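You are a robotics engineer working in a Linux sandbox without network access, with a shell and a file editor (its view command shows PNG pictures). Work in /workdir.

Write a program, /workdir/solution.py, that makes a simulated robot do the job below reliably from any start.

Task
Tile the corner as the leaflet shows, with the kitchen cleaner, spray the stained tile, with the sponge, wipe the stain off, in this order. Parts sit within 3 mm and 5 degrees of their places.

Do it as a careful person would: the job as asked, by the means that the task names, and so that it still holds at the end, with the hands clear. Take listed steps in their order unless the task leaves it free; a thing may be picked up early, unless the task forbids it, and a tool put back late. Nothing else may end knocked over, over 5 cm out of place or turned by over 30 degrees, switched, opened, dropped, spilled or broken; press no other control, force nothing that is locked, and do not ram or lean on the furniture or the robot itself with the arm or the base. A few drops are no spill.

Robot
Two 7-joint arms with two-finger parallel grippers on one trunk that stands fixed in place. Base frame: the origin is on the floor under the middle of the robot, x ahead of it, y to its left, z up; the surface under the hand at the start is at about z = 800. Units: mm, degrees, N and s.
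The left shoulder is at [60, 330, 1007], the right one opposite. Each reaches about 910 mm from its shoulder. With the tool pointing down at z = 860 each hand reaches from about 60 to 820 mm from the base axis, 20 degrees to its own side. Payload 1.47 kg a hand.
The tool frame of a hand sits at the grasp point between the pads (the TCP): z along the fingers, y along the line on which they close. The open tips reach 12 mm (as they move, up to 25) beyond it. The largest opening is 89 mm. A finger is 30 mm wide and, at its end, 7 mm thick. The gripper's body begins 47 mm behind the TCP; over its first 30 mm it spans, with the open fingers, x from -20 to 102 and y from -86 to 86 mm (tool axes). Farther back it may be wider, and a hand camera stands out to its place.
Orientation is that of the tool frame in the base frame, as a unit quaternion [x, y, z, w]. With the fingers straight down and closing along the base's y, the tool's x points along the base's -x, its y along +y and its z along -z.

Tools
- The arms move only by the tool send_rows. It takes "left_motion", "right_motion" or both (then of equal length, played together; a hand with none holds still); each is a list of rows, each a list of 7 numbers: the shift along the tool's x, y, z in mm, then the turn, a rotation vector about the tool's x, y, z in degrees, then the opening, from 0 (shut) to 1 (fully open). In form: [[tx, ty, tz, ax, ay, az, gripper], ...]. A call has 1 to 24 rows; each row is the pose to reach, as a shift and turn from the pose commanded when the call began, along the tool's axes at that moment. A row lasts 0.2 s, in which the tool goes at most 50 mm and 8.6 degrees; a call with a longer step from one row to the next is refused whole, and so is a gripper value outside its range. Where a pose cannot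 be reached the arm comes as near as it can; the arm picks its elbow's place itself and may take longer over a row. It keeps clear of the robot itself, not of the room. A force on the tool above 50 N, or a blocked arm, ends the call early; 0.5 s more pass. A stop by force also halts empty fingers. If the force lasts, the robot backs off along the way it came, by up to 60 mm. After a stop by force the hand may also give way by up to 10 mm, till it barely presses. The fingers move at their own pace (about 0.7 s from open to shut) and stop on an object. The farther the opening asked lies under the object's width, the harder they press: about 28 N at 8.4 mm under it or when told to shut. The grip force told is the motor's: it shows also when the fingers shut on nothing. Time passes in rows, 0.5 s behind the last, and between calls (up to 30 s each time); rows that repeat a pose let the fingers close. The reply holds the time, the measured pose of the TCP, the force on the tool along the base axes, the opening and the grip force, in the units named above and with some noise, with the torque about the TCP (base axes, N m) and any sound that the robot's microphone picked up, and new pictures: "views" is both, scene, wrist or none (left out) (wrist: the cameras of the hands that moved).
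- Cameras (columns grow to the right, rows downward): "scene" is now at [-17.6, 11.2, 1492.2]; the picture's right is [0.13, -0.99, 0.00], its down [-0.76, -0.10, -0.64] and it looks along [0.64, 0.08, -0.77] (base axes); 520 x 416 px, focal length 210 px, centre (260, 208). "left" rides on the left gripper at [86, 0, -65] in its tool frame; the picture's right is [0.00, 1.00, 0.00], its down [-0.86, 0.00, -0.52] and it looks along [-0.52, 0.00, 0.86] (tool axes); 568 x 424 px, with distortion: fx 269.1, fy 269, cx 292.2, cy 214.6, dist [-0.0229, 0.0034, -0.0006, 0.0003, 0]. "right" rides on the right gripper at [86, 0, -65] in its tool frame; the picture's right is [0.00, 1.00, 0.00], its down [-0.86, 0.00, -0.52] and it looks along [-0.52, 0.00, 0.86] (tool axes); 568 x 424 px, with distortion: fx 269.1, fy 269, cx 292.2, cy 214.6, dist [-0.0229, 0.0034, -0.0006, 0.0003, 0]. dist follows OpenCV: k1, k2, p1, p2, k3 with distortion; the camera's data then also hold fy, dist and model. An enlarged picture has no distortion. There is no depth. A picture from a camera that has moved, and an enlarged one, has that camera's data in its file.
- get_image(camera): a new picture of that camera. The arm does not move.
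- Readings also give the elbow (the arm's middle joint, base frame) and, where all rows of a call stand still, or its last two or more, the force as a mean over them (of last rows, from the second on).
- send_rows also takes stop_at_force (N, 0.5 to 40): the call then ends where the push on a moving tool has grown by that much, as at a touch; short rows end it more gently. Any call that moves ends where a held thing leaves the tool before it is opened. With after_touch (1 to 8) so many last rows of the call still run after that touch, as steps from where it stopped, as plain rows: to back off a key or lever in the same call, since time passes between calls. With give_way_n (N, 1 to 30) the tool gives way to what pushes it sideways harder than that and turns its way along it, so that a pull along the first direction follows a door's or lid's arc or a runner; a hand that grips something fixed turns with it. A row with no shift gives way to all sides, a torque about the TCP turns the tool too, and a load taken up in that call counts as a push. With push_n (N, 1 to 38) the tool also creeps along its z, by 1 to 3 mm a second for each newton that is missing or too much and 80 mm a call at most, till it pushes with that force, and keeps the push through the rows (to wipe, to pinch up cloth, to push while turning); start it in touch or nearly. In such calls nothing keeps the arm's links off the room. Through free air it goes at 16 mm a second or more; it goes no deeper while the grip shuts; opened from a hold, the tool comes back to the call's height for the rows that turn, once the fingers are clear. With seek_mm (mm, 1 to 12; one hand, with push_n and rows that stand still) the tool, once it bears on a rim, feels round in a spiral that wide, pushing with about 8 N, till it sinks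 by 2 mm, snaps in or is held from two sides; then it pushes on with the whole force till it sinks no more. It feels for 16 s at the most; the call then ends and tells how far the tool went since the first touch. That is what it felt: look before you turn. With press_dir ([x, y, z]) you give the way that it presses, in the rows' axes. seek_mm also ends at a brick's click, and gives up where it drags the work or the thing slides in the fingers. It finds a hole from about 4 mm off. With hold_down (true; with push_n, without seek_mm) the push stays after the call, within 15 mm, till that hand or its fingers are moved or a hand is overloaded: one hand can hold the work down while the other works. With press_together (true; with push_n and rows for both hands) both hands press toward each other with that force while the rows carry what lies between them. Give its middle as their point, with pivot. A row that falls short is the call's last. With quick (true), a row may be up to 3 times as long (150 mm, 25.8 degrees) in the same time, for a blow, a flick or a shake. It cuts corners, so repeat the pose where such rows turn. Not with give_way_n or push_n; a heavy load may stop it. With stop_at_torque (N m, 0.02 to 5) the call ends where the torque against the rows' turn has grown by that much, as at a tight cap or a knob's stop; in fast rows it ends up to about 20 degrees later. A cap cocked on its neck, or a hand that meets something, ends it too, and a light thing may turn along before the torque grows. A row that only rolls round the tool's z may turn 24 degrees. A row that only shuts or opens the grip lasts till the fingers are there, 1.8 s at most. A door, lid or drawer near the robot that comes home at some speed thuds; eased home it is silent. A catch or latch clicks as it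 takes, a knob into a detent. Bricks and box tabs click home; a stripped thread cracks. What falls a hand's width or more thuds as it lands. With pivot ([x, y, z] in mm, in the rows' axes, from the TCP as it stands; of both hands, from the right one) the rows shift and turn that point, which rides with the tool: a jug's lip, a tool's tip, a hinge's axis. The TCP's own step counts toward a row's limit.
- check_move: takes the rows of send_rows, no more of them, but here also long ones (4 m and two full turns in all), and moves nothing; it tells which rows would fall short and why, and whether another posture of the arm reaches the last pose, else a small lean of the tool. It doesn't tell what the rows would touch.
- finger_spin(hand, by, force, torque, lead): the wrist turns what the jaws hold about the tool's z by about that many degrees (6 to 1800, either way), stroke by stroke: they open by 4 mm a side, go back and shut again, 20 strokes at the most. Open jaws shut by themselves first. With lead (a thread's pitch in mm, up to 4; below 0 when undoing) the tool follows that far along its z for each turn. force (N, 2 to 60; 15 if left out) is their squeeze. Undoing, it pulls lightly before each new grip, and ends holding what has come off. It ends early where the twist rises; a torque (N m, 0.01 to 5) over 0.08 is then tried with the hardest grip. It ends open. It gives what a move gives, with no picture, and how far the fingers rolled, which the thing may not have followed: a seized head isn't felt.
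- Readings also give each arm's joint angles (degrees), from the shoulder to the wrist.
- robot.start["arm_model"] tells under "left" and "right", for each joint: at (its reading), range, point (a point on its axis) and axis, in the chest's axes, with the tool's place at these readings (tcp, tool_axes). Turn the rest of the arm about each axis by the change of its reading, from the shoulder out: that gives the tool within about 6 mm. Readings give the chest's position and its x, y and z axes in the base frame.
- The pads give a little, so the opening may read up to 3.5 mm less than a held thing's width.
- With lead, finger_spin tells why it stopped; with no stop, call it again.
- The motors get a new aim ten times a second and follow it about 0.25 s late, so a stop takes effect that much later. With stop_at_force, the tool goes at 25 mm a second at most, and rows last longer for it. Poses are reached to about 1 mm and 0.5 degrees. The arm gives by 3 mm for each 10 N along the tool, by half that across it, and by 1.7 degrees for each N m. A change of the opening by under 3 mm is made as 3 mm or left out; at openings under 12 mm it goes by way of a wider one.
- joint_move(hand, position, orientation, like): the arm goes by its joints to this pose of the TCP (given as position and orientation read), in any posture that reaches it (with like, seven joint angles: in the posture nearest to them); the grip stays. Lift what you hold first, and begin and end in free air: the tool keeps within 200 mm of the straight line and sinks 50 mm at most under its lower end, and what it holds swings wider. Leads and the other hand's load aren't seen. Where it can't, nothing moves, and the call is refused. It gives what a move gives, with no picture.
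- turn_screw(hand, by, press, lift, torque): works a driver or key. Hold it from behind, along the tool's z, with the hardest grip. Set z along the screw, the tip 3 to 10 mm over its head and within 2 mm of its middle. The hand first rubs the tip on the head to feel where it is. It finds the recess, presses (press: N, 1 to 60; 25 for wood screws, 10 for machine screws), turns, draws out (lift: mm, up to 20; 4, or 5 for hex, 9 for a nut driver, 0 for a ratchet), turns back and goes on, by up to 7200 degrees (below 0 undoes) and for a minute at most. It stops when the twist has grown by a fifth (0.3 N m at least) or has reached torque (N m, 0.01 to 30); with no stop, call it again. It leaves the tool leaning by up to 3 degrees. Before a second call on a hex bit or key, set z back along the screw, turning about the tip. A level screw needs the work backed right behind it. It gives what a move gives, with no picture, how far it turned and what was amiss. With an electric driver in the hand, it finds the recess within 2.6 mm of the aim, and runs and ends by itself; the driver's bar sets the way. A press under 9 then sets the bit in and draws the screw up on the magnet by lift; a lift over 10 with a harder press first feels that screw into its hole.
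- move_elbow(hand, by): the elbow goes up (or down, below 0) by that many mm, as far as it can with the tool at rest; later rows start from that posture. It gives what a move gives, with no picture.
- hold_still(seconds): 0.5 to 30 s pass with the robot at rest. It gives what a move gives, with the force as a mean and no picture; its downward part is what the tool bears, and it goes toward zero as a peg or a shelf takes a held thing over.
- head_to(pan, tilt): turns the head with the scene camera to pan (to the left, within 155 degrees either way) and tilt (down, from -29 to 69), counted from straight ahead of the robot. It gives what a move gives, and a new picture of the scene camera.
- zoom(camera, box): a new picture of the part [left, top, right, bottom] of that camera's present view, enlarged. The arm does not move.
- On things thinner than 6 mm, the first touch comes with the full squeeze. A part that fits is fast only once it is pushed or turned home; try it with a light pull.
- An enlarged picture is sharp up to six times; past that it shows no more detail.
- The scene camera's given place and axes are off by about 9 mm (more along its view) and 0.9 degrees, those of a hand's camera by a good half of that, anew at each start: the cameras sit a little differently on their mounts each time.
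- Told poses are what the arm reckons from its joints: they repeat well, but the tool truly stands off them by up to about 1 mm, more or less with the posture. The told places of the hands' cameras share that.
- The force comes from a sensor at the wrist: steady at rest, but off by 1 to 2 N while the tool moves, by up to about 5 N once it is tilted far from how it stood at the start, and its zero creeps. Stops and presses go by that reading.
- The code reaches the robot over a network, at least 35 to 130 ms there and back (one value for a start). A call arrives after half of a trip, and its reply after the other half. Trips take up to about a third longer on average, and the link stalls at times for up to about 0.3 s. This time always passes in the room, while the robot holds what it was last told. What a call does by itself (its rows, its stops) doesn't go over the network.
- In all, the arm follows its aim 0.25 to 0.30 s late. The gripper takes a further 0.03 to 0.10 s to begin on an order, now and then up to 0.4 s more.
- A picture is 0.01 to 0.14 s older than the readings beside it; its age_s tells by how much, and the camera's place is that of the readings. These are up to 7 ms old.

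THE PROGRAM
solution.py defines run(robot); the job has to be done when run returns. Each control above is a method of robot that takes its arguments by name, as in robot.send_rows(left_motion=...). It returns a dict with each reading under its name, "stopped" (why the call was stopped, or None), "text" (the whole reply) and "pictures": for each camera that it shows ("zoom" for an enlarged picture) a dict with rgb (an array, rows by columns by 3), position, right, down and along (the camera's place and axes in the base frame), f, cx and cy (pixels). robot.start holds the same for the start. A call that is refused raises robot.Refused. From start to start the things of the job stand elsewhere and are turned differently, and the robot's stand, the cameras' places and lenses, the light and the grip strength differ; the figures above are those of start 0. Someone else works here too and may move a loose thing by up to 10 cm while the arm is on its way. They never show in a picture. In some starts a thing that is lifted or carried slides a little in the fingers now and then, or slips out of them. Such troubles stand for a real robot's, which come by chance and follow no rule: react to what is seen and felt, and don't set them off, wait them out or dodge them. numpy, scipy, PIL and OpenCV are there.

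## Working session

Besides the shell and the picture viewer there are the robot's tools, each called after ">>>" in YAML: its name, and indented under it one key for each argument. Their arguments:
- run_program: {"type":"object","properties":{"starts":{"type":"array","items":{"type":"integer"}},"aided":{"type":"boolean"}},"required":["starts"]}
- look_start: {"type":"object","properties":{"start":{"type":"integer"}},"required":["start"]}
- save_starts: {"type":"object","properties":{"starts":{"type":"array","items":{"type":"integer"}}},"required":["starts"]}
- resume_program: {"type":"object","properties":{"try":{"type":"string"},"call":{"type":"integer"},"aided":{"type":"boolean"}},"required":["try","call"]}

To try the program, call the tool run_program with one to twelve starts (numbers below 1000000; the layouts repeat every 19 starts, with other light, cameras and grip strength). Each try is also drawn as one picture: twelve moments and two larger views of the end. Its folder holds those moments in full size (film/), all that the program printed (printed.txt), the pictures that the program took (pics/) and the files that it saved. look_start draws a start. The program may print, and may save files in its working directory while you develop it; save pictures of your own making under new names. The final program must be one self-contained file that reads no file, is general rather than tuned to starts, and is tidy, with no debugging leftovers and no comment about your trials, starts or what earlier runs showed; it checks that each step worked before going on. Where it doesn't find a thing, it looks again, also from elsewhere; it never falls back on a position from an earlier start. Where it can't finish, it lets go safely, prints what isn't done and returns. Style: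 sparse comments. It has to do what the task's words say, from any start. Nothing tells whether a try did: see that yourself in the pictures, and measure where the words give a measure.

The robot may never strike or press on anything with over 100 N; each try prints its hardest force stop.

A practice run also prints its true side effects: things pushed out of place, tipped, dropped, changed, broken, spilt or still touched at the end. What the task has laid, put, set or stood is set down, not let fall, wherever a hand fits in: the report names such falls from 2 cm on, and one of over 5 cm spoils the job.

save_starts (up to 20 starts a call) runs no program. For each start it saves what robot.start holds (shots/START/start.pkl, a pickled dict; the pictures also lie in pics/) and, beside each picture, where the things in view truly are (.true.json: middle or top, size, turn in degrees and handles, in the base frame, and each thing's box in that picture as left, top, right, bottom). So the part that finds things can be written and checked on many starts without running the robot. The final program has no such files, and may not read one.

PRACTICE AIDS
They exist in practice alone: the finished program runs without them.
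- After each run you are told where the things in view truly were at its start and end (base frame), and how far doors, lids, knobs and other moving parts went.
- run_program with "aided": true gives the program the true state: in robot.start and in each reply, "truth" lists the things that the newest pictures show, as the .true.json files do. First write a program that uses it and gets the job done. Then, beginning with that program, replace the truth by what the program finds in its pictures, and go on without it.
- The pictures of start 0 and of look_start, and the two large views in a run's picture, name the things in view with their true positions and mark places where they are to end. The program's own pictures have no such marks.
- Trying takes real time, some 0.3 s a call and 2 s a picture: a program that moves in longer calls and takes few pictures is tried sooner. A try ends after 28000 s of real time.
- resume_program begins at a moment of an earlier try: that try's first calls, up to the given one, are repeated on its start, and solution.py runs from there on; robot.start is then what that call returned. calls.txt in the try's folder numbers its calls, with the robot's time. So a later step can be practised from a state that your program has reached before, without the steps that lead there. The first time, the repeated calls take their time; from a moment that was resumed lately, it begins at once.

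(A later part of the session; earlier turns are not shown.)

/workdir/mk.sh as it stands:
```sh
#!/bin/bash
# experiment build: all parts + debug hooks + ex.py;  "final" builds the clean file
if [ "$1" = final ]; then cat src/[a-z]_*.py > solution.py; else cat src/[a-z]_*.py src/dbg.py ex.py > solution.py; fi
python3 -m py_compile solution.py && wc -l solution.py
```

```bash
cd /workdir && ./ts.sh 120_start304 | tail -60; cat top.sh ts.sh; wc -l src/*.py
```

```text
 sight_toppled foot [-143.9 -82.7 38.8] mid [-176.9 46.8 19.6] axis 103 tilt 98 noz [-9.3 -2.6 -2.8] TRUE [-182. 42.6 3.7] y13.0 t94 #19
 ways_up [(-1.04, 'r', -95, 14)]
 ways_up [(-1.1, 'l', -95, 28), (-1.06, 'l', -75, 28)]
 stand_cleaner RAISED FellShort('the left arm could not reach its goal') [-232. 157.7 214.8] 1341.2
 sight_cleaner RAISED FellShort('the right arm could not reach its goal') [-411. -17.2 414.5] 1391.2
 find_cleaner RAISED FellShort('the right arm could not reach its goal') [-411. -17.2 414.5] 1391.2
 File "solution.py", line 202, in hop
 File "solution.py", line 175, in go
 File "solution.py", line 1967, in _fo
 File "solution.py", line 171, in follow
 File "solution.py", line 1967, in _fo
 File "solution.py", line 170, in follow
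 File "solution.py", line 218, in swing
 File "solution.py", line 2046, in run
 c=Thing(SHELF) if HOME is None else Thing(vec(-6,-100,TILE),0,(vec(*HOME[:2],COUNTER),HOME[2])); find_cleaner(A,Lf,c,c.p,330); stand=vec(-6, np.clip(40 - A.origin[1], -60, 100), TILE)
 File "solution.py", line 1929, in g
 File "solution.py", line 1641, in find_cleaner
 File "solution.py", line 1929, in g
 File "solution.py", line 1538, in sight_cleaner
 File "solution.py", line 305, in look_from
 File "solution.py", line 204, in hop
 File "solution.py", line 195, in unwind
 File "solution.py", line 1993, in _sw
 File "solution.py", line 220, in swing
 File "solution.py", line 175, in go
 File "solution.py", line 1967, in _fo
 File "solution.py", line 171, in follow
 File "solution.py", line 1967, in _fo
 File "solution.py", line 170, in follow
#!/bin/bash
(echo "FOLDER='$1'; DROPS=$2; HOME=${3:-None}"; cat ex_top.py; sed -n '/^def run/,$p' ex_top_run.py) > ex.py; ./mk.sh
#!/bin/bash
grep -a "DROP\|toppled\|ways_up\|stand_cleaner\|find_cleaner\|RAISED\|Error\|line " runs/$1/dbg.txt | sed 's/ q \?\[[^]]*\]//;s/  */ /g;s/\[ /[/g' | cut -c1-${W:-190}
   73 src/a_base.py
  246 src/b_arm.py
   88 src/c_eye.py
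  117 src/d_panel.py
  111 src/dbg.py
  100 src/e_faces.py
  156 src/f_things.py
  311 src/m_floor.py
  116 src/n_skirting.py
  272 src/o_fallen.py
  296 src/p_cleaner.py
  100 src/q_sponge.py
   32 src/z_run.py
 2018 total
```

```bash
cd /workdir && cat src/p_cleaner.py
```

```text
COUNTER, GLAZE = -35, BACK - THICK
SHELF, STAND, STAIN = vec(390, -400, COUNTER), vec(-6, -60, TILE), vec(GLAZE, 0, 38)
NOZZLE, TRIGGER = vec(58, 0, 259), vec(15, 0, 204)
READY = 25  # The nozzle's heading at which the right hand gets round the bottle from behind.


@dataclass
class Thing:
    """Where a thing was last seen, and where it was first taken from."""
    p: np.ndarray
    yaw: float = 0
    home: tuple = None
    fell: bool = False

    def taken(self):
        self.home = self.home or (self.p, self.yaw)

    def is_at(self, p, yaw, period=360):
        return np.linalg.norm(self.p - p) < 20 and abs(wrap(self.yaw - yaw, period)) < 12


@dataclass
class Grasp:
    """A hold on the cleaner, in its own frame: the origin under its neck, x along its nozzle."""
    point: np.ndarray
    angle: float
    pitch: float
    opening: float
    width: float
    roll: float = 0

    def at(self, foot, heading):
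        return foot + rot(Z, heading) @ self.point, tool(heading + self.angle, self.pitch)

    def way_in(self, arm, foot, heading):
        p, R = self.at(foot, heading)
        steep = tool(heading + self.angle + self.roll / 3, 60 + self.roll / 2)
        above = arm.within(vec(*(p - R[:, 2] * 130)[:2], foot[2] + 345), steep)
        return [(above, steep), *[(p - R[:, 2] * 110 + Z * 50, R)] * int(self.pitch < 35), (p - R[:, 2] * 75, R)]


def by_collar(angle, pitch=42):
    return Grasp(Z * 208 - level(angle) * 15, angle, pitch, 43, 31)


def by_head(angle, pitch):
    return Grasp(Z * 256 - level(angle) * 8, angle, pitch, 60, 24)


BY_BODY = Grasp(vec(-16, 0, 112), 0, 15, 89, 56, -60)  # Held here, the bottle balances when it is tipped.


def sight_cleaner(arm, near, distance=230):
    """The foot and heading of the standing cleaner, seen from two sides and from close by, or None."""
    for offset in ((0, 0, 0), (-30, 130, 0), (-30, -130, 0), (-150, 0, 0)):
        foot = near + offset
        for _ in range(4):
            target = foot + Z * 235
            views = [arm.look_from(*gaze(target, tool(arm.bearing(target) + side, 50), distance, 21), height=foot[2] + 330)
                     for side in (24, -24)]
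            found = spot_cleaner(views, foot, (150, 170))
            if found is None:
                break
            old, foot = foot, vec(*found[0][:2], near[2])
            if distance < 300 and np.linalg.norm(foot - old) < 25:
                return foot, found[1]
            distance = 230
        distance = 330
    return None


def sight_toppled(arm, near):
    """The foot and axes of a cleaner that has fallen over."""
    for centre in (near, (-30, 170), (-30, -80), (-30, -300), (200, -100), (200, -330), SHELF):
        p = vec(*centre[:2], 20)
        for distance in (420, 260, 260):
            arm.unwind()
            target = vec(max(p[0], -100), *p[1:])
            views = [arm.glimpse(*gaze(target, tool(arm.bearing(p) + side, 62), distance, 8), 310) for side in (60, 0, -60)]
            found = spot_toppled(views, p)
            if found is None:
                break
            old, p = p, found[0] + found[1][:, 2] * 221
            if distance < 300 and np.linalg.norm(p - old) < 25:
                return found
    raise Trouble('the kitchen cleaner was not found')


def take_cleaner(arm, grasp, cleaner):
    above, *way = grasp.way_in(arm, cleaner.p, cleaner.yaw)
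    arm.swing(*above, grasp.roll)
    arm.follow(way, grasp.opening, step=30)
    p, R = grasp.at(cleaner.p, cleaner.yaw)
    if arm.touch(p, R, force=4, step=5) or abs(arm.grip(0) - grasp.width) > 4:
        raise Slipped('the cleaner could not be taken')
    cleaner.taken()
    arm.go(p + Z * 16, step=8)


def leave_cleaner(arm, grasp):
    arm.grip(grasp.opening)
    heading = heading_of(arm.aim_R) - grasp.angle
    out = grasp.way_in(arm, arm.aim - rot(Z, heading) @ grasp.point, heading)[::-1]
    arm.go(*out[0], step=12)
    arm.follow(out[1:], step=30)


def set_cleaner(arm, grasp, foot, heading):
    p, R = grasp.at(foot, heading)
    arm.go(p + Z * 30, R, step=12, turn=5)
    if not arm.touch(p - Z * 12, force=6):
        raise Trouble('the cleaner found nothing to stand on')
    arm.grip(grasp.opening)
    # The bottle may have slid down till its head rests on the fingers.
    arm.touch(p, force=6)
    leave_cleaner(arm, grasp)


def carry_cleaner(arm, grasp, cleaner, goal):
    """Takes the cleaner to another foot and heading, over the walls if that is far."""
    take_cleaner(arm, grasp, cleaner)
    (p, P), (q, Q) = grasp.at(cleaner.p, cleaner.yaw), grasp.at(*goal)
    if np.linalg.norm(p - q) > 150:
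        high = WALL_TOP + 40 + grasp.point[2]
        over = [vec(*(r - level(arm.bearing(r)) * 50 * (foot[2] < 0))[:2], high) for r, foot in ((p, cleaner.p), (q, goal[0]))]
        arm.follow([(p + Z * 60, P), (over[0], P), (over[1], Q), (q + Z * 60, Q)], step=20, turn=4)
    set_cleaner(arm, grasp, *goal)


def ways_up(arm, foot, B):
    """Holds on a toppled cleaner's collar with the poses that raise it about its foot, as (cost, arm, grasp, poses)."""
    rise = unit(np.cross(B[:, 2], Z)) * np.degrees(np.arccos(B[2, 2]))
    hinge, ways = foot + unit(np.cross(B[:, 2], rise)) * 25, []
    for grasp in (by_collar(angle, pitch) for angle in (95, -95, 75, -75, 0, 180) for pitch in (42, 28, 14)):
        p, R = foot + B @ grasp.point, B @ tool(grasp.angle, grasp.pitch)
        spin = wrap(heading_of(turned(rise) @ R) - arm.bearing(foot) + 20 * arm.sign)
        turns = [rot(Z, (np.clip(spin, -30, 30) - spin) * max(2 * t - 1, 0)) @ turned(rise * t) for t in np.linspace(0, 1, 9)]
        way = [(hinge + M @ (p - hinge) + Z * 3 * i, M @ R) for i, M in enumerate(turns)]
        if R[2, 2] < -0.6 and all(hand_clear(*pose, grasp.opening, np.r_[WALLS, SUPPORTS]) and handy(arm, *pose) for pose in way):
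            ways.append((R[2, 2] - grasp.pitch / 80 + 0.1 * (abs(grasp.angle) != 95), arm, grasp, way))
    return ways


def stand_cleaner(arm, grasp, way):
    """Raises a toppled cleaner and stands it on the tiled floor."""
    p, R = way[0]
    arm.hop(p - R[:, 2] * 80, R, grasp.opening, 310)
    arm.touch(p, force=4, step=3)
    if np.linalg.norm(arm.p - p) > 6 or abs(arm.grip(0) - grasp.width) > 7:
        arm.grip(grasp.opening)
        raise Slipped('the cleaner could not be taken')
    heading = arm.bearing(STAND) - 28 * arm.sign - grasp.angle
    (p, P), (q, Q), high = way[-1], grasp.at(STAND, heading), WALL_TOP + 40 + grasp.point[2]
    arm.follow(way, step=10, turn=3)
    arm.follow([(arm.within(vec(*p[:2], high), P), P), (vec(*q[:2], high), Q)], step=20, turn=4)
    set_cleaner(arm, grasp, STAND, heading)


def find_cleaner(right, left, cleaner, near, distance=230):
    """Notes where the cleaner stands, after standing it up if it has fallen over."""
    for attempt in range(5):
        found = sight_cleaner(right, near, distance)
        if found is not None:
            cleaner.p, cleaner.yaw = found
            return
        lie = sight_toppled(right, near)
        ways = sorted(ways_up(right, *lie) + ways_up(left, *lie), key=lambda way: way[0])
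        cleaner.taken()
        cleaner.fell = True
        if not ways:
            break
        _, arm, grasp, way = ways[attempt % len(ways)]
        if arm is left:
            right.park()
        try:
            arm.unwind()
            stand_cleaner(arm, grasp, way)
            near = STAND
        except Trouble:
            near = vec(*arm.p[:2], TILE if on_panel(arm.p) else COUNTER)
            arm.withdraw()
        left.park()
    raise Trouble('the kitchen cleaner could not be stood up')


def far_grasp(arm, foot, heading):
    """How to hold the cleaner at arm's length: by its collar where the head is out of the way, else by its head."""
    angle = wrap(arm.bearing(foot) - heading)
    if 45 < abs(angle) < 125:
        return by_collar(np.sign(angle) * 95)
    return by_head(180 * (abs(angle) > 90), 40)


def nearer(foot):
    """A place on the panel where the hand reaches round the cleaner more easily."""
    return vec(foot[0], max(foot[1] - 60, -100), TILE)


def next_move(arm, foot, heading, goal, wanted):
    """The grasp, foot and heading that bring the cleaner nearer to its goal. On the panel the hand keeps to easy headings."""
    if foot[2] == COUNTER:
        grasp = far_grasp(arm, foot, heading)
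        if goal[2] == COUNTER:
            return grasp, goal, wanted
        off = wrap(arm.bearing(goal) + 28 - grasp.angle - wanted)
        return (grasp, goal, wanted) if abs(off) < 58 else (grasp, nearer(goal), wanted + off - np.sign(off) * 58)
    if goal[2] == COUNTER:
        grasp = far_grasp(arm, goal, wanted)
        off = wrap(arm.bearing(foot) + 28 - grasp.angle - heading)
        if abs(off) < 70:
            return grasp, goal, wanted
        goal, wanted = nearer(foot), heading + off - np.sign(off) * 56
    angle = min((0, 180), key=lambda a: max(abs(wrap(h + a - arm.bearing(goal))) for h in (heading, wanted)))
    return by_head(angle, 60), goal, wanted


def bring_cleaner(arm, left, cleaner, goal, wanted):
    """Moves the cleaner till it is seen standing at the goal with about the wanted heading."""
    for _ in range(10):
        if cleaner.is_at(goal, wanted):
            return
        grasp, *to = next_move(arm, cleaner.p, cleaner.yaw, goal, wanted)
        try:
            carry_cleaner(arm, grasp, cleaner, to)
            near = to[0]
        except Slipped:
            near = min(cleaner.p, to[0], key=lambda p: np.linalg.norm((p - arm.p)[:2]))
            leave_cleaner(arm, grasp)
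        find_cleaner(arm, left, cleaner, near)
    raise Trouble('the cleaner could not be brought to its place')


def squeeze(arm, p, R):
    """Works the trigger at this pose; tells how often it clicked."""
    back, clicks = arm.aim, 0
    if not arm.touch(p, R, force=8, step=8):
        for _ in range(4):
            arm.grip(0)
            clicks += 'click' in arm.reply['text']
            arm.grip(76)
    arm.resync()
    arm.go(back, step=20)
    return clicks


def spray(right, left, cleaner):
    """Tips the cleaner toward the stain with one hand while the other works its trigger; tells how often it sprayed."""
    B = rot(Z, np.degrees(np.arcsin((right.origin[1] - 75) / 350))) @ rot(Y, 50)
    tipped, grasp, clicks = STAIN - B @ (NOZZLE + X * 190), BY_BODY, 0
    take_cleaner(right, grasp, cleaner)
    p, R = grasp.at(cleaner.p, cleaner.yaw)
    aside = vec(p[0] - 120, (tipped + B @ grasp.point)[1] - 15, 185), tool(10, 35)
    right.follow([(p + Z * 35, R), aside, (tipped + B @ grasp.point, B @ tool(0, grasp.pitch))], step=15, turn=4)
    Q = B @ tool(-90, 20)
    q = tipped + B @ TRIGGER - Q[:, 2] * 10
    way = [(q - Q[:, 2] * 120 + Z * 100, tool(-100, 70)), (q - Q[:, 2] * 95, Q)]
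    try:
        left.follow(way, 80)
        for _ in range(4):
            found = spot_held(left.look(), tipped, B)
            if found is None:
                break
            grasp = replace(grasp, point=(right.aim - found[0]) @ B @ rot(Y, found[1]), pitch=grasp.pitch - found[1])
            right.go(tipped + B @ grasp.point, B @ tool(0, grasp.pitch), step=5, turn=2)
            if np.linalg.norm(found[0] + B @ rot(Y, found[1]) @ TRIGGER - tipped - B @ TRIGGER) < 6:
                clicks += squeeze(left, q, Q)
            if clicks > 2:
                break
    finally:
        left.go(*way[0])
        left.park()
        if right.held:
            p, R = grasp.at(cleaner.p, cleaner.yaw)
            right.follow([aside, (p + Z * 35, R)], step=15, turn=4)
            set_cleaner(right, grasp, cleaner.p, cleaner.yaw)
    return clicks


def spray_stain(right, left, cleaner):
    """Fetches the cleaner onto the tiled floor, where it can be taken by its body, sprays and puts it back."""
    find_cleaner(right, left, cleaner, cleaner.p, 330)
    stand, clicks = vec(-6, np.clip(40 - right.origin[1], -60, 100), TILE), 0
    for _ in range(4):
        bring_cleaner(right, left, cleaner, stand, READY)
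        try:
            clicks += spray(right, left, cleaner)
        except Slipped:
            leave_cleaner(right, BY_BODY)
        find_cleaner(right, left, cleaner, stand)
        if clicks > 2:
            break
    bring_cleaner(right, left, cleaner, *cleaner.home)
    if not clicks:
        raise Trouble('the cleaner would not spray')
```

```bash
cd /workdir && cat src/a_base.py src/b_arm.py
```

```text
"""Tiles the corner panel, sprays the stained tile with the kitchen cleaner and wipes it with the sponge."""
from contextlib import suppress
from dataclasses import dataclass, replace
from itertools import product

import cv2
import numpy as np
from scipy import ndimage, optimize
from scipy.spatial.transform import Rotation

X, Y, Z = np.eye(3)


class Trouble(Exception):
    pass


class Slipped(Trouble):
    pass


class FellShort(Trouble):
    pass


def vec(*a):
    return np.array(a, float)


def unit(a):
    return a / np.linalg.norm(a, axis=-1, keepdims=True)


def wrap(a, period=360):
    return (a + period / 2) % period - period / 2


def rot(axis, deg):
    return turned(unit(vec(*axis)) * deg)


def turned(by):
    return Rotation.from_rotvec(by, degrees=True).as_matrix()


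def turn_of(R):
    return Rotation.from_matrix(R).as_rotvec(degrees=True)


def azimuth(v):
    return np.degrees(np.arctan2(v[1], v[0]))


def level(heading):
    return rot(Z, heading) @ X


def leaning(toward, deg):
    return rot(np.cross(Z, toward), deg)


def tool(heading, pitch=90):
    """Tool axes with the fingers pitched down from that heading and the camera on top."""
    return rot(Z, heading) @ rot(Y, pitch) @ vec((0, 0, 1), (0, -1, 0), (1, 0, 0))


def heading_of(R):
    return azimuth(R[:, 1]) + 90


def tip(opening):
    """How far the fingertips stand beyond the TCP."""
    return np.sqrt(55 ** 2 - (opening / 2 - 9) ** 2) - 30.2


class Arm:
    """One arm with its camera. Poses are in its work frame: the base's at first, later the panel's."""

    def __init__(self, robot, side):
        self.robot, self.side = robot, side
        self.sign = 1 if side == 'left' else -1
        self.origin, self.axes = np.zeros(3), np.eye(3)
        self.mount, self.neutral = np.zeros(6), np.zeros(3)
        self.read(robot.start)
        self.opening, self.pressing, self.held = self.width, False, None
        self.resync()
        chest = vec(*robot.start['chest axes']).T
        self.shoulder = chest @ robot.start['arm_model'][side]['point'][0] + robot.start['chest position']
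        # The last joint tells which way round the wrist is wound.
        wound = -self.sign * (robot.start[side + '_joint angles'][6] - 20)
        self.wound = -wound + wrap(heading_of(self.R) + wound)

    def local(self, p):
        return (vec(*p) - self.origin) @ self.axes

    def rebase(self, origin, yaw):
        turn = rot(Z, yaw)
        self.aim, self.aim_R, self.wound = (self.aim - origin) @ turn, turn.T @ self.aim_R, self.wound - yaw
        self.origin, self.axes = self.origin + self.axes @ origin, self.axes @ turn
        self.read(self.reply)

    def read(self, reply):
        self.reply = reply
        self.p = self.local(reply[self.side + '_position'])
        self.R = self.axes.T @ Rotation.from_quat(reply[self.side + '_orientation']).as_matrix()
        self.width = reply[self.side + '_width']
        return reply

    def resync(self):
        self.aim, self.aim_R = self.p.copy(), self.R.copy()

    def short(self):
        return np.linalg.norm(self.p - self.aim) > 6 or np.linalg.norm(turn_of(self.R.T @ self.aim_R)) > 4

    def bearing(self, p):
        return azimuth(p - self.local(self.shoulder))

    def spare(self, p, R):
        """How many mm of reach the arm has left at this pose."""
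        hand = R[:, 2]
        flange = p - 150 * hand - self.local(self.shoulder)
        wrist = flange - 97 * hand - 76 * unit(flange - hand * (flange @ hand))
        return 649 - np.linalg.norm(wrist)

    def rows(self, way, step, turn):
        """Short steps through these poses, turning the way that keeps the wrist within its range."""
        rows, p, R = [], self.aim, self.aim_R
        h0 = self.wound + wrap(heading_of(R) - self.wound)
        for goal, G in way:
            near = h0 if np.linalg.norm(turn_of(R.T @ G)) < 30 else -50 * self.sign
            h1 = near + wrap(heading_of(G) - near)
            lean = rot(Z, -h0) @ R
            rest = turn_of(lean.T @ rot(Z, -h1) @ G)
            n = np.ceil(max(np.linalg.norm(goal - p) / step, (abs(h1 - h0) + np.linalg.norm(rest)) / turn, 1))
            for t in np.arange(1, n + 1) / n:
                h = h0 + (h1 - h0) * t
                rows.append((p + (goal - p) * t, rot(Z, h) @ lean @ turned(rest * t), h))
            p, R, h0 = goal, G, h1
        return rows

    def follow(self, way, opening=None, step=40, turn=8, loose=False, again=True, **options):
        """Moves through these poses; True if the touch asked for ended the move."""
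        if opening is not None:
            self.opening = opening
        rows = self.rows(way, step, turn)
        for i in range(0, len(rows), 24):
            part = rows[i:i + 24]
            motion = [[*(self.aim_R.T @ (p - self.aim)).tolist(), *turn_of(self.aim_R.T @ R).tolist(),
                       min(float(self.opening) / 89, 1.0)] for p, R, _ in part]
            stopped = self.read(self.robot.send_rows(**{self.side + '_motion': motion}, views='none', **options))['stopped']
            self.aim, self.aim_R, self.wound = part[-1]
            loaded, self.pressing = self.pressing or 'push_n' in options, 'push_n' in options
            if self.short() and not (stopped or loaded or loose):
                self.read(self.robot.hold_still(seconds=1))
            short = self.short() and not loose
            if stopped or short or loaded:
                self.resync()
            lost = stopped and 'left the tool' in stopped
            if self.held and (lost and self.side + ' hand' in stopped or self.width < 3):
                self.held = None
                raise Slipped(f'the {self.side} hand lost what it held')
            if lost:
                return self.follow(way[-1:] if i else way, None, step, turn, **options)
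            if stopped and 'as much as was asked' in stopped:
                return True
            if stopped:
                raise Trouble(f'the {self.side} arm was {stopped}')
            if short and not loaded:
                if not again:
                    raise FellShort(f'the {self.side} arm could not reach its goal')
                return self.follow([row[:2] for row in rows[i + len(part) - 1:]], None, step, turn, again=False, **options)
        return False

    def go(self, p, R=None, opening=None, **options):
        return self.follow([(vec(*p), self.aim_R if R is None else R)], opening, **options)

    def shift(self, by, **options):
        return self.go(self.aim + by, **options)

    def within(self, p, R):
        """This place, or the nearest one toward the shoulder that the arm reaches."""
        inward = unit((self.local(self.shoulder) - p) * (1, 1, 0))
        return next((q for q in (p + inward * d for d in range(0, 400, 10)) if self.spare(q, R) > 15), p)

    def rise(self, height):
        if self.aim[2] < height - 30:
            self.follow([(self.within(vec(*self.aim[:2], z), self.aim_R), self.aim_R)
                         for z in sorted({min(self.aim[2] + 100, height), height})])

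    def unwind(self, height=300, slack=35):
        """Brings the elbow back on top, with the hand high up, if it has wandered."""
        if abs(self.reply[self.side + '_joint angles'][2]) >= slack:
            with suppress(FellShort):
                self.rise(height)
            self.swing(self.within(vec(*self.aim[:2], max(self.aim[2], height)), self.aim_R), self.aim_R)

    def hop(self, p, R, opening=None, height=165):
        """Up, across and down to a pose; by way of another posture if a joint comes to its end."""
        over = self.within(vec(*p[:2], height), R) if p[2] < height else p
        try:
            self.rise(height)
            self.go(over, R, opening)
        except FellShort:
            self.unwind(height + 130, 0)
            self.swing(self.within(vec(*over[:2], height + 130), R), R)
            self.go(over, R, opening)
        if p[2] < height:
            self.go(p, step=30)

    def swing(self, p, R, roll=0):
        """Goes through free air by the joints, to arrive with the elbow on top and the forearm rolled about so far."""
        bearing, heading = self.bearing(p - R[:, 2] * 250), wrap(heading_of(R) + 50 * self.sign) - 50 * self.sign
        like = [-self.sign * (bearing + azimuth(self.axes[:, 0])), -20, 0, 110, roll, 70, self.sign * (heading - bearing) - roll]
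        pose = {'position': (self.origin + self.axes @ p).tolist(),
                'orientation': Rotation.from_matrix(self.axes @ R).as_quat().tolist()}
        for _ in range(2):
            try:
                stopped = self.read(self.robot.joint_move(hand=self.side, like=vec(*like).tolist(), **pose))['stopped']
            except self.robot.Refused:
                self.go(p, R)
                continue
            self.resync()
            self.wound = heading
            if stopped:
                raise Trouble(f'the {self.side} arm was {stopped}')
            return

    def park(self):
        spot = self.local((300, 450 * self.sign, 1200))
        if np.linalg.norm(self.p - spot) > 20:
            self.hop(spot, tool(-90 * self.sign), 89, spot[2] - 60)
            self.unwind(spot[2], 50)

    def clear(self):
        if self.held:
            with suppress(Slipped):
                self.set_down(*self.held)
        self.park()

    def grip(self, opening):
        self.held, closing = None, opening < self.width
        self.go(self.aim, opening=opening, loose=True)
        if closing and self.width > 3 and self.reply[self.side + '_finger_force'] > 3:
            self.held = self.aim, self.aim_R
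        return self.width

    def set_down(self, p, R, room=8, height=190):
        """Carries what it holds over the walls to this pose and lets it go there."""
        self.hop(p + Z * 20, R, height=max(height, p[2] + 100))
        self.touch(p - Z * 3, force=4, step=2)
        self.let_go(room)

    def let_go(self, room=30):
        self.grip(min(self.width + room, 89))
        self.shift(-self.aim_R[:, 2] * 50, step=15)

    def withdraw(self):
        """Puts what it holds back where it took it, and draws the hand back."""
        if self.held:
            with suppress(Slipped):
                self.set_down(*self.held, height=self.held[0][2] + 180)
        self.shift(-self.aim_R[:, 2] * 30, step=15, loose=True)

    def touch(self, goal, R=None, force=3.5, step=1, **options):
        """Goes toward a pose till it touches something."""
        step = max(step, np.linalg.norm(goal - self.aim) / 23.9)
        return self.go(goal, R, step=step, stop_at_force=force, **options)

    def feel(self, way, expected, beyond=3, **options):
        """Touches something about `expected` mm along that way; a stop well short of it is tried again."""
        start = self.aim
        for _ in range(3):
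            touched = self.touch(start + way * (expected + beyond), **options)
            if not touched or (self.p - start) @ way > expected - 1.5:
                break
        return touched

    def probe(self, point, R, above=9, beyond=4, wary=False):
        """The height at which the lowest corner of the shut fingers meets something about this point, or None."""
        corner = R @ vec(*(-np.sign(R[2, :2].round(2)) * (15, 7)), tip(0))
        if self.go(point - corner + Z * above, R, 0, step=20, **({'stop_at_force': 10} if wary else {})):
            self.shift(Z * 20)
            return None
        if not self.feel(-Z, above, beyond):
            return None
        height = self.p[2] + corner[2] - 0.4
        self.shift(Z * above, step=10)
        return height

    def drag(self, p, by, R):
        """Presses down on a thing with the shut fingers at about this pose and slides it."""
        self.go(p + Z * 18, R, 0, step=25)
        if self.touch(p - Z * 8, step=2):
            way = [(self.aim, R)] * 4 + [(self.aim + by, R)] * 4
            # A tile that snaps down into its place can stop the arm by the jolt.
            with suppress(Trouble):
                self.follow(way, step=np.linalg.norm(by) / 15.5, push_n=6, press_dir=(R.T @ -Z).tolist())
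        self.shift(Z * 40, step=8)

    def look(self):
        return View(self, self.robot.get_image(camera=self.side)['pictures'][self.side])

    def look_from(self, p, R, opening=89, height=165):
        """Takes a picture from this pose, or from as near to it as the arm reaches."""
        self.hop(self.within(p, R), R, opening, height)
        return self.look()

    def glimpse(self, p, R, height):
        """Like look_from, but content with wherever the arm falls short."""
        with suppress(FellShort):
            return self.look_from(p, R, height=height)
        return self.look()


def gaze(target, R, distance, up=0):
    """The pose from which a hand's camera has this target in the middle of its picture, or so many degrees above it."""
    return target - R @ (vec(86, 0, -65) + rot(Y, up) @ vec(-0.52, 0, 0.86) * distance), R
```

```bash
cd /workdir && cat src/z_run.py src/q_sponge.py; cat ex_top.py ex_top_run.py; tail -30 runs/120_start304/calls.txt | cut -c1-200; tail -40 runs/120_start304/dbg.txt | cut -c1-220
```

```text
def find_work(right, left):
    right.park()
    find_panel(left)
    left.park()
    find_panel(right, (left.origin, azimuth(left.axes[:, 0])))


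def tile_floors(right, left):
    empty, rests = list(CELLS), []
    while empty:
        arm, other = (right, left) if empty[0].hand == 'right' else (left, right)
        other.park()
        empty.remove(tile_floor(arm, empty, rests))


def run(robot):
    right, left = Arm(robot, 'right'), Arm(robot, 'left')
    steps = [('finding the panel', lambda: find_work(right, left)),
             ('tiling the floor', lambda: tile_floors(right, left)),
             ('setting the skirting', lambda: tile_walls(right)),
             ('spraying and wiping the stain', lambda: clean_tile(right, left))]
    try:
        while steps:
            steps[0][1]()
            steps.pop(0)
    except (Trouble, robot.Refused) as trouble:
        print(f'Not done: {", ".join(name for name, _ in steps)} ({trouble}).')
    for arm in (left, right):
        try:
            arm.clear()
        except (Trouble, robot.Refused) as trouble:
            print(f'The {arm.side} hand could not be cleared ({trouble}).')
SPONGE, LEAFLET_EDGE = (90, 60, 32), -440


def sight_sponge(arm, near):
    """The middle of the sponge's top and its yaw."""
    for offset in ((0, 0, 0), (-20, 110, 0), (-20, -110, 0), (110, 0, 0), (-110, 0, 0)):
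        p = near + offset
        for _ in range(4):
            view = arm.look_from(*gaze(p, tool(arm.bearing(p), 45), 380), height=260)
            found = spot_sponge(view, p, (190, 190))
            if found is None:
                break
            old, p = p, found[0]
            if np.linalg.norm(p - old) < 25:
                return found
    raise Trouble('the sponge was not found')


def sponge_hold(arm, top, yaw, cleaner):
    """The hand's pose on the sponge: tipped back to lift the camera over the wall, and leaning off cleaner and leaflet."""
    away = (top - cleaner) * (1, 1, 0)
    bearing = arm.bearing(top) - 45
    heading = bearing + wrap(yaw - bearing, 180)
    wrist = top - level(heading) * 150
    R = leaning(Y, np.clip((LEAFLET_EDGE + 75 - wrist[1]) / 3.5, 0, 16)) @ tool(heading, 65)
    R = leaning(unit(away), np.clip((150 - np.linalg.norm(away)) / 2.5, 0, 12)) @ R
    return top - Z * 20 - R[:, 2] * tip(45), R


def scrub(arm):
    """Rubs the end of the sponge to and fro over the stain."""
    R = tool(0, 65)
    p = vec(GLAZE - SPONGE[0] / 2, 0, TILE + 4 + SPONGE[2] - 20) - R[:, 2] * tip(45)
    arm.hop(p - X * 16, R, height=190)
    if not arm.feel(X, 16, 14, force=3):
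        raise Slipped('the sponge did not meet the tile')
    for _ in range(2):
        strokes = [(0, 35, 0), (0, -35, 0), (0, -35, 11), (0, 35, 11), (0, 35, 22), (0, -35, 22), (0, 0, 0)]
        start = vec(arm.aim[0], *p[1:])
        arm.follow([(start + d, R) for d in strokes], step=18, push_n=6, press_dir=(R.T @ X).tolist())
    arm.go(p - X * 30 + Z * 20, R, step=15)
    arm.shift(-X * 5)


def wipe_stain(arm, sponge, cleaner):
    """Takes the sponge, scrubs the stain and lays the sponge back, till it is seen lying there."""
    near, wiped = sponge.p, False
    for _ in range(7):
        sponge.p, sponge.yaw = sight_sponge(arm, near)
        if wiped and sponge.is_at(*sponge.home, 180):
            return
        p, R = sponge_hold(arm, sponge.p, sponge.yaw, cleaner.p)
        try:
            arm.hop(p + Z * 45, R, 74, height=190)
            if arm.touch(p, force=8, step=5) or not (arm.grip(42) and arm.held):
                raise Slipped('the sponge could not be taken')
            sponge.taken()
            arm.shift(Z * 45, step=10)
            if not wiped:
                scrub(arm)
                wiped = True
            near, yaw = sponge.home
            turn = rot(Z, wrap(yaw - sponge.yaw, 180))
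            arm.set_down(near + turn @ (p - sponge.p), turn @ R, 30)
        except Slipped:
            near = vec(*arm.p[:2], (TILE if on_panel(arm.p) else COUNTER) + SPONGE[2])
            arm.let_go()
    raise Trouble('the sponge could not be handled')


def stain_left(arm):
    view = arm.look_from(vec(-70, 0, 105), tool(180))
    return stain(view, vec(GLAZE, 0, SEATED_TOP - HEIGHT / 2), vec(-Y, Z, -X).T)


def persist(arms, step):
    """Runs a step that finds its things anew; after a trouble it clears the hands and begins again."""
    for _ in range(2):
        with suppress(Trouble):
            return step()
        for arm in arms:
            arm.clear()
    return step()


def clean_tile(right, left):
    cleaner, sponge = Thing(SHELF), Thing(vec(240, -335, COUNTER + SPONGE[2]))
    for _ in range(3):
        persist((left, right), lambda: spray_stain(right, left, cleaner))
        persist((right,), lambda: wipe_stain(right, sponge, cleaner))
        middle, *others = wall_slots()
        for slot in others * cleaner.fell:
            right.hop(slot.edge + slot.out * 30 + Z * 80, slot.upright(right), 0, 200)
            right_skirting(right, slot)
        right_skirting(right, middle)
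        if stain_left(right) < STAINED:
            return
    raise Trouble('the stain would not come off')


_rng=np.random.default_rng()
def true_cleaner(A):
    ts=[t for t in TRUTH[0] if t['name']=='kitchen cleaner']
    return ts and f"TRUE {A.local(ts[0]['centre'])} y{ts[0].get('yaw')} t{ts[0].get('tilt')}"
_trace('sight_toppled',None,lambda r,A,*a:f'foot {r[0]} mid {r[0]+r[1]@vec(2.5,0,135)} axis {azimuth(r[1][:,2]):.0f} tilt {np.degrees(np.arccos(r[1][2,2])):.0f} noz {r[1][:,0]*10} {true_cleaner(A)} #{len(LOG)}')
_trace('ways_up',None,lambda r,*a:str([(round(float(c),2),a.side[0],g.angle,g.pitch) for c,a,g,w in sorted(r,key=lambda x:x[0])[:4]]))
_trace('stand_cleaner',None,lambda r,A,*a:qs(A)); _trace('find_cleaner',None,lambda r,A,l,c,*a:f'{c.p} {c.yaw:.0f} {true_cleaner(A)}')
def drop_cleaner(arm,grasp,cleaner,goal,lift):
    take_cleaner(arm, grasp, cleaner)
    (p, P), (q, Q) = grasp.at(cleaner.p, cleaner.yaw), grasp.at(*goal)
    high = WALL_TOP + 40 + grasp.point[2]
    over = [vec(*(r - level(arm.bearing(r)) * 50 * (foot[2] < 0))[:2], high) for r, foot in ((p, cleaner.p), (q, goal[0]))]
    rows=arm.rows([(p + Z * 60, P), (over[0], P), (over[1], Q), (q + Z * 60, Q)],20,4)[:min(lift+3,24)]
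    motion=[[*(arm.aim_R.T @ (p - arm.aim)).tolist(), *turn_of(arm.aim_R.T @ R).tolist(), 0.0 if j<lift else grasp.opening/89] for j,(p,R,_) in enumerate(rows)]
    arm.read(arm.robot.send_rows(right_motion=motion,views='none')); arm.resync(); arm.held=None; arm.opening=grasp.opening; arm.wound=rows[-1][2]
    print('   DROP',lift,arm.p,f'{heading_of(arm.R):.0f}',grasp.angle,grasp.pitch)
_carry=carry_cleaner
def carry_cleaner(arm,grasp,cleaner,goal):
    far=np.linalg.norm(cleaner.p-goal[0])>150
    where='out' if cleaner.p[2]<0 else 'home'
    if far and DROPS and DROPS[0][0]==where:
        _,a,b=DROPS.pop(0); drop_cleaner(arm,grasp,cleaner,goal,int(_rng.integers(a,b+1))); raise Slipped('test')
    return _carry(arm,grasp,cleaner,goal)
DROPS=[('home',3,6),('home',3,6),('home',6,12)]
_rng=np.random.default_rng()
def true_cleaner(A):
    ts=[t for t in TRUTH[0] if t['name']=='kitchen cleaner']
    return ts and f"TRUE {A.local(ts[0]['centre'])} y{ts[0].get('yaw')} t{ts[0].get('tilt')}"
_trace('sight_toppled',None,lambda r,A,*a:f'foot {r[0]} mid {r[0]+r[1]@vec(2.5,0,135)} axis {azimuth(r[1][:,2]):.0f} tilt {np.degrees(np.arccos(r[1][2,2])):.0f} noz {r[1][:,0]*10} {true_cleaner(A)} #{len(LOG)}')
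_trace('ways_up',None,lambda r,*a:str([(g.angle,g.pitch) for g,w in r]))
_trace('stand_cleaner',None,lambda r,A,*a:qs(A)); _trace('find_cleaner',None,lambda r,A,*a:f'{_fmt(r)} {true_cleaner(A)}')
def drop_cleaner(arm,grasp,cleaner,goal,lift):
    take_cleaner(arm, grasp, cleaner)
    (p, P), (q, Q) = grasp.at(cleaner.p, cleaner.yaw), grasp.at(*goal)
    high = WALL_TOP + 40 + grasp.point[2]
    over = [vec(*(r - level(arm.bearing(r)) * 50 * (foot[2] < 0))[:2], high) for r, foot in ((p, cleaner.p), (q, goal[0]))]
    rows=arm.rows([(p + Z * 60, P), (over[0], P), (over[1], Q), (q + Z * 60, Q)],20,4)[:min(lift+3,24)]
    motion=[[*(arm.aim_R.T @ (p - arm.aim)).tolist(), *turn_of(arm.aim_R.T @ R).tolist(), 0.0 if j<lift else grasp.opening/89] for j,(p,R,_) in enumerate(rows)]
    arm.read(arm.robot.send_rows(right_motion=motion,views='none')); arm.resync(); arm.held=None; arm.opening=grasp.opening; arm.wound=rows[-1][2]
    print('   DROP',lift,arm.p,f'{heading_of(arm.R):.0f}',grasp.angle,grasp.pitch)
_carry=carry_cleaner
def carry_cleaner(arm,grasp,cleaner,goal):
    far=np.linalg.norm(cleaner.p-goal[0])>150
    where='out' if cleaner.p[2]<0 else 'home'
    if far and DROPS and DROPS[0][0]==where:
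        _,a,b=DROPS.pop(0); drop_cleaner(arm,grasp,cleaner,goal,int(_rng.integers(a,b+1))); raise Slipped('test')
    return _carry(arm,grasp,cleaner,goal)
def run(robot):
  A=revive(robot,'right',FOLDER); Lf=revive(robot,'left',FOLDER)
  try:
    c=Thing(SHELF) if HOME is None else Thing(vec(-6,-100,TILE),0,(vec(*HOME[:2],COUNTER),HOME[2])); find_cleaner(A,Lf,c,c.p,330); stand=vec(-6, np.clip(40 - A.origin[1], -60, 100), TILE)
    bring_cleaner(A,Lf,c,stand,READY); bring_cleaner(A,Lf,c,*c.home); _print('HOME')
  except Exception as e:
    import traceback; print(traceback.format_exc()); _print('FAILED',repr(e))
  finally: _pk.dump(LOG,open('log.pkl','wb'))
664 1342.4 s send_rows
665 1343.4 s send_rows
666 1348.8 s send_rows
667 1350.5 s send_rows
668 1354.1 s send_rows
669 1354.2 s get_image
670 1356.0 s send_rows
671 1356.0 s get_image
672 1361.3 s send_rows
673 1361.4 s get_image
674 1363.6 s send_rows
675 1363.6 s get_image
676 1367.5 s send_rows
677 1367.6 s get_image
678 1369.4 s send_rows
679 1369.5 s get_image
680 1375.9 s send_rows
681 1375.9 s get_image
682 1377.7 s send_rows
683 1379.3 s hold_still
684 1380.0 s send_rows
685 1381.6 s hold_still
686 1382.6 s send_rows
687 1384.1 s hold_still
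688 1384.9 s send_rows
689 1386.5 s hold_still
690 1387.3 s send_rows
691 1388.8 s hold_still
692 1389.6 s send_rows
693 1391.2 s hold_still
  File "solution.py", line 1929, in g
    try: r=f(*a,**k)
           ~^^^^^^^^
  File "solution.py", line 1641, in find_cleaner
    found = sight_cleaner(right, near, distance)
  File "solution.py", line 1929, in g
    try: r=f(*a,**k)
           ~^^^^^^^^
  File "solution.py", line 1538, in sight_cleaner
    views = [arm.look_from(*gaze(target, tool(arm.bearing(target) + side, 50), distance, 21), height=foot[2] + 330)
             ~~~~~~~~~~~~~^^^^^^^^^^^^^^^^^^^^^^^^^^^^^^^^^^^^^^^^^^^^^^^^^^^^^^^^^^^^^^^^^^^^^^^^^^^^^^^^^^^^^^^^^
  File "solution.py", line 305, in look_from
    self.hop(self.within(p, R), R, opening, height)
    ~~~~~~~~^^^^^^^^^^^^^^^^^^^^^^^^^^^^^^^^^^^^^^^
  File "solution.py", line 204, in hop
    self.unwind(height + 130, 0)
    ~~~~~~~~~~~^^^^^^^^^^^^^^^^^
  File "solution.py", line 195, in unwind
    self.swing(self.within(vec(*self.aim[:2], max(self.aim[2], height)), self.aim_R), self.aim_R)
    ~~~~~~~~~~^^^^^^^^^^^^^^^^^^^^^^^^^^^^^^^^^^^^^^^^^^^^^^^^^^^^^^^^^^^^^^^^^^^^^^^^^^^^^^^^^^^
  File "solution.py", line 1993, in _sw
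    t=self.reply['clock']; n=len(QLOG); _jm(self,*a)
                                        ~~~^^^^^^^^^
  File "solution.py", line 220, in swing
    self.go(p, R)
    ~~~~~~~^^^^^^
  File "solution.py", line 175, in go
    return self.follow([(vec(*p), self.aim_R if R is None else R)], opening, **options)
           ~~~~~~~~~~~^^^^^^^^^^^^^^^^^^^^^^^^^^^^^^^^^^^^^^^^^^^^^^^^^^^^^^^^^^^^^^^^^
  File "solution.py", line 1967, in _fo
    r=_follow(self,way,*a,**k)
  File "solution.py", line 171, in follow
    return self.follow([row[:2] for row in rows[i + len(part) - 1:]], None, step, turn, again=False, **options)
           ~~~~~~~~~~~^^^^^^^^^^^^^^^^^^^^^^^^^^^^^^^^^^^^^^^^^^^^^^^^^^^^^^^^^^^^^^^^^^^^^^^^^^^^^^^^^^^^^^^^^
  File "solution.py", line 1967, in _fo
    r=_follow(self,way,*a,**k)
  File "solution.py", line 170, in follow
    raise FellShort(f'the {self.side} arm could not reach its goal')
<run_path>.FellShort: the right arm could not reach its goal
```

```bash
cd /workdir && grep -av "^  File\|^    [~a-z]" runs/120_start304/dbg.txt | cut -c1-230 | head -90
```

```text
   spot_cleaner None
   spot_cleaner None
   spot_cleaner ([ 201.4 -479.1    9.9] 162.13)
   spot_cleaner None
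   spot_cleaner None
  sight_cleaner None q[70,-54,16,121,-13,82,41] t1254.0
      swing right 1 11.0 q[104,33,-44,51,-3,91,63] t1293.9
  sight_toppled foot [-143.9  -82.7   38.8] mid [-176.9   46.8   19.6] axis 103 tilt 98 noz [-9.3 -2.6 -2.8] TRUE [-182.    42.6    3.7] y13.0 t94 #19
  ways_up [(-1.04, 'r', -95, 14)]
  ways_up [(-1.1, 'l', -95, 28), (-1.06, 'l', -75, 28)]
   stand_cleaner RAISED FellShort('the left arm could not reach its goal') [-232.   157.7  214.8] q [-29, -97, -26, 161, 15, 105, 76] 1341.2
   spot_cleaner None
   spot_cleaner None
   spot_cleaner None
   sight_cleaner RAISED FellShort('the right arm could not reach its goal') [-411.   -17.2  414.5] q [134, -25, -22, 108, -32, 62, 38] 1391.2
  find_cleaner RAISED FellShort('the right arm could not reach its goal') [-411.   -17.2  414.5] q [134, -25, -22, 108, -32, 62, 38] 1391.2
Traceback (most recent call last):
<run_path>.FellShort: the right arm could not reach its goal

During handling of the above exception, another exception occurred:

Traceback (most recent call last):
Refused: it found no way there; nothing moved

During handling of the above exception, another exception occurred:

Traceback (most recent call last):
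<run_path>.FellShort: the right arm could not reach its goal
```

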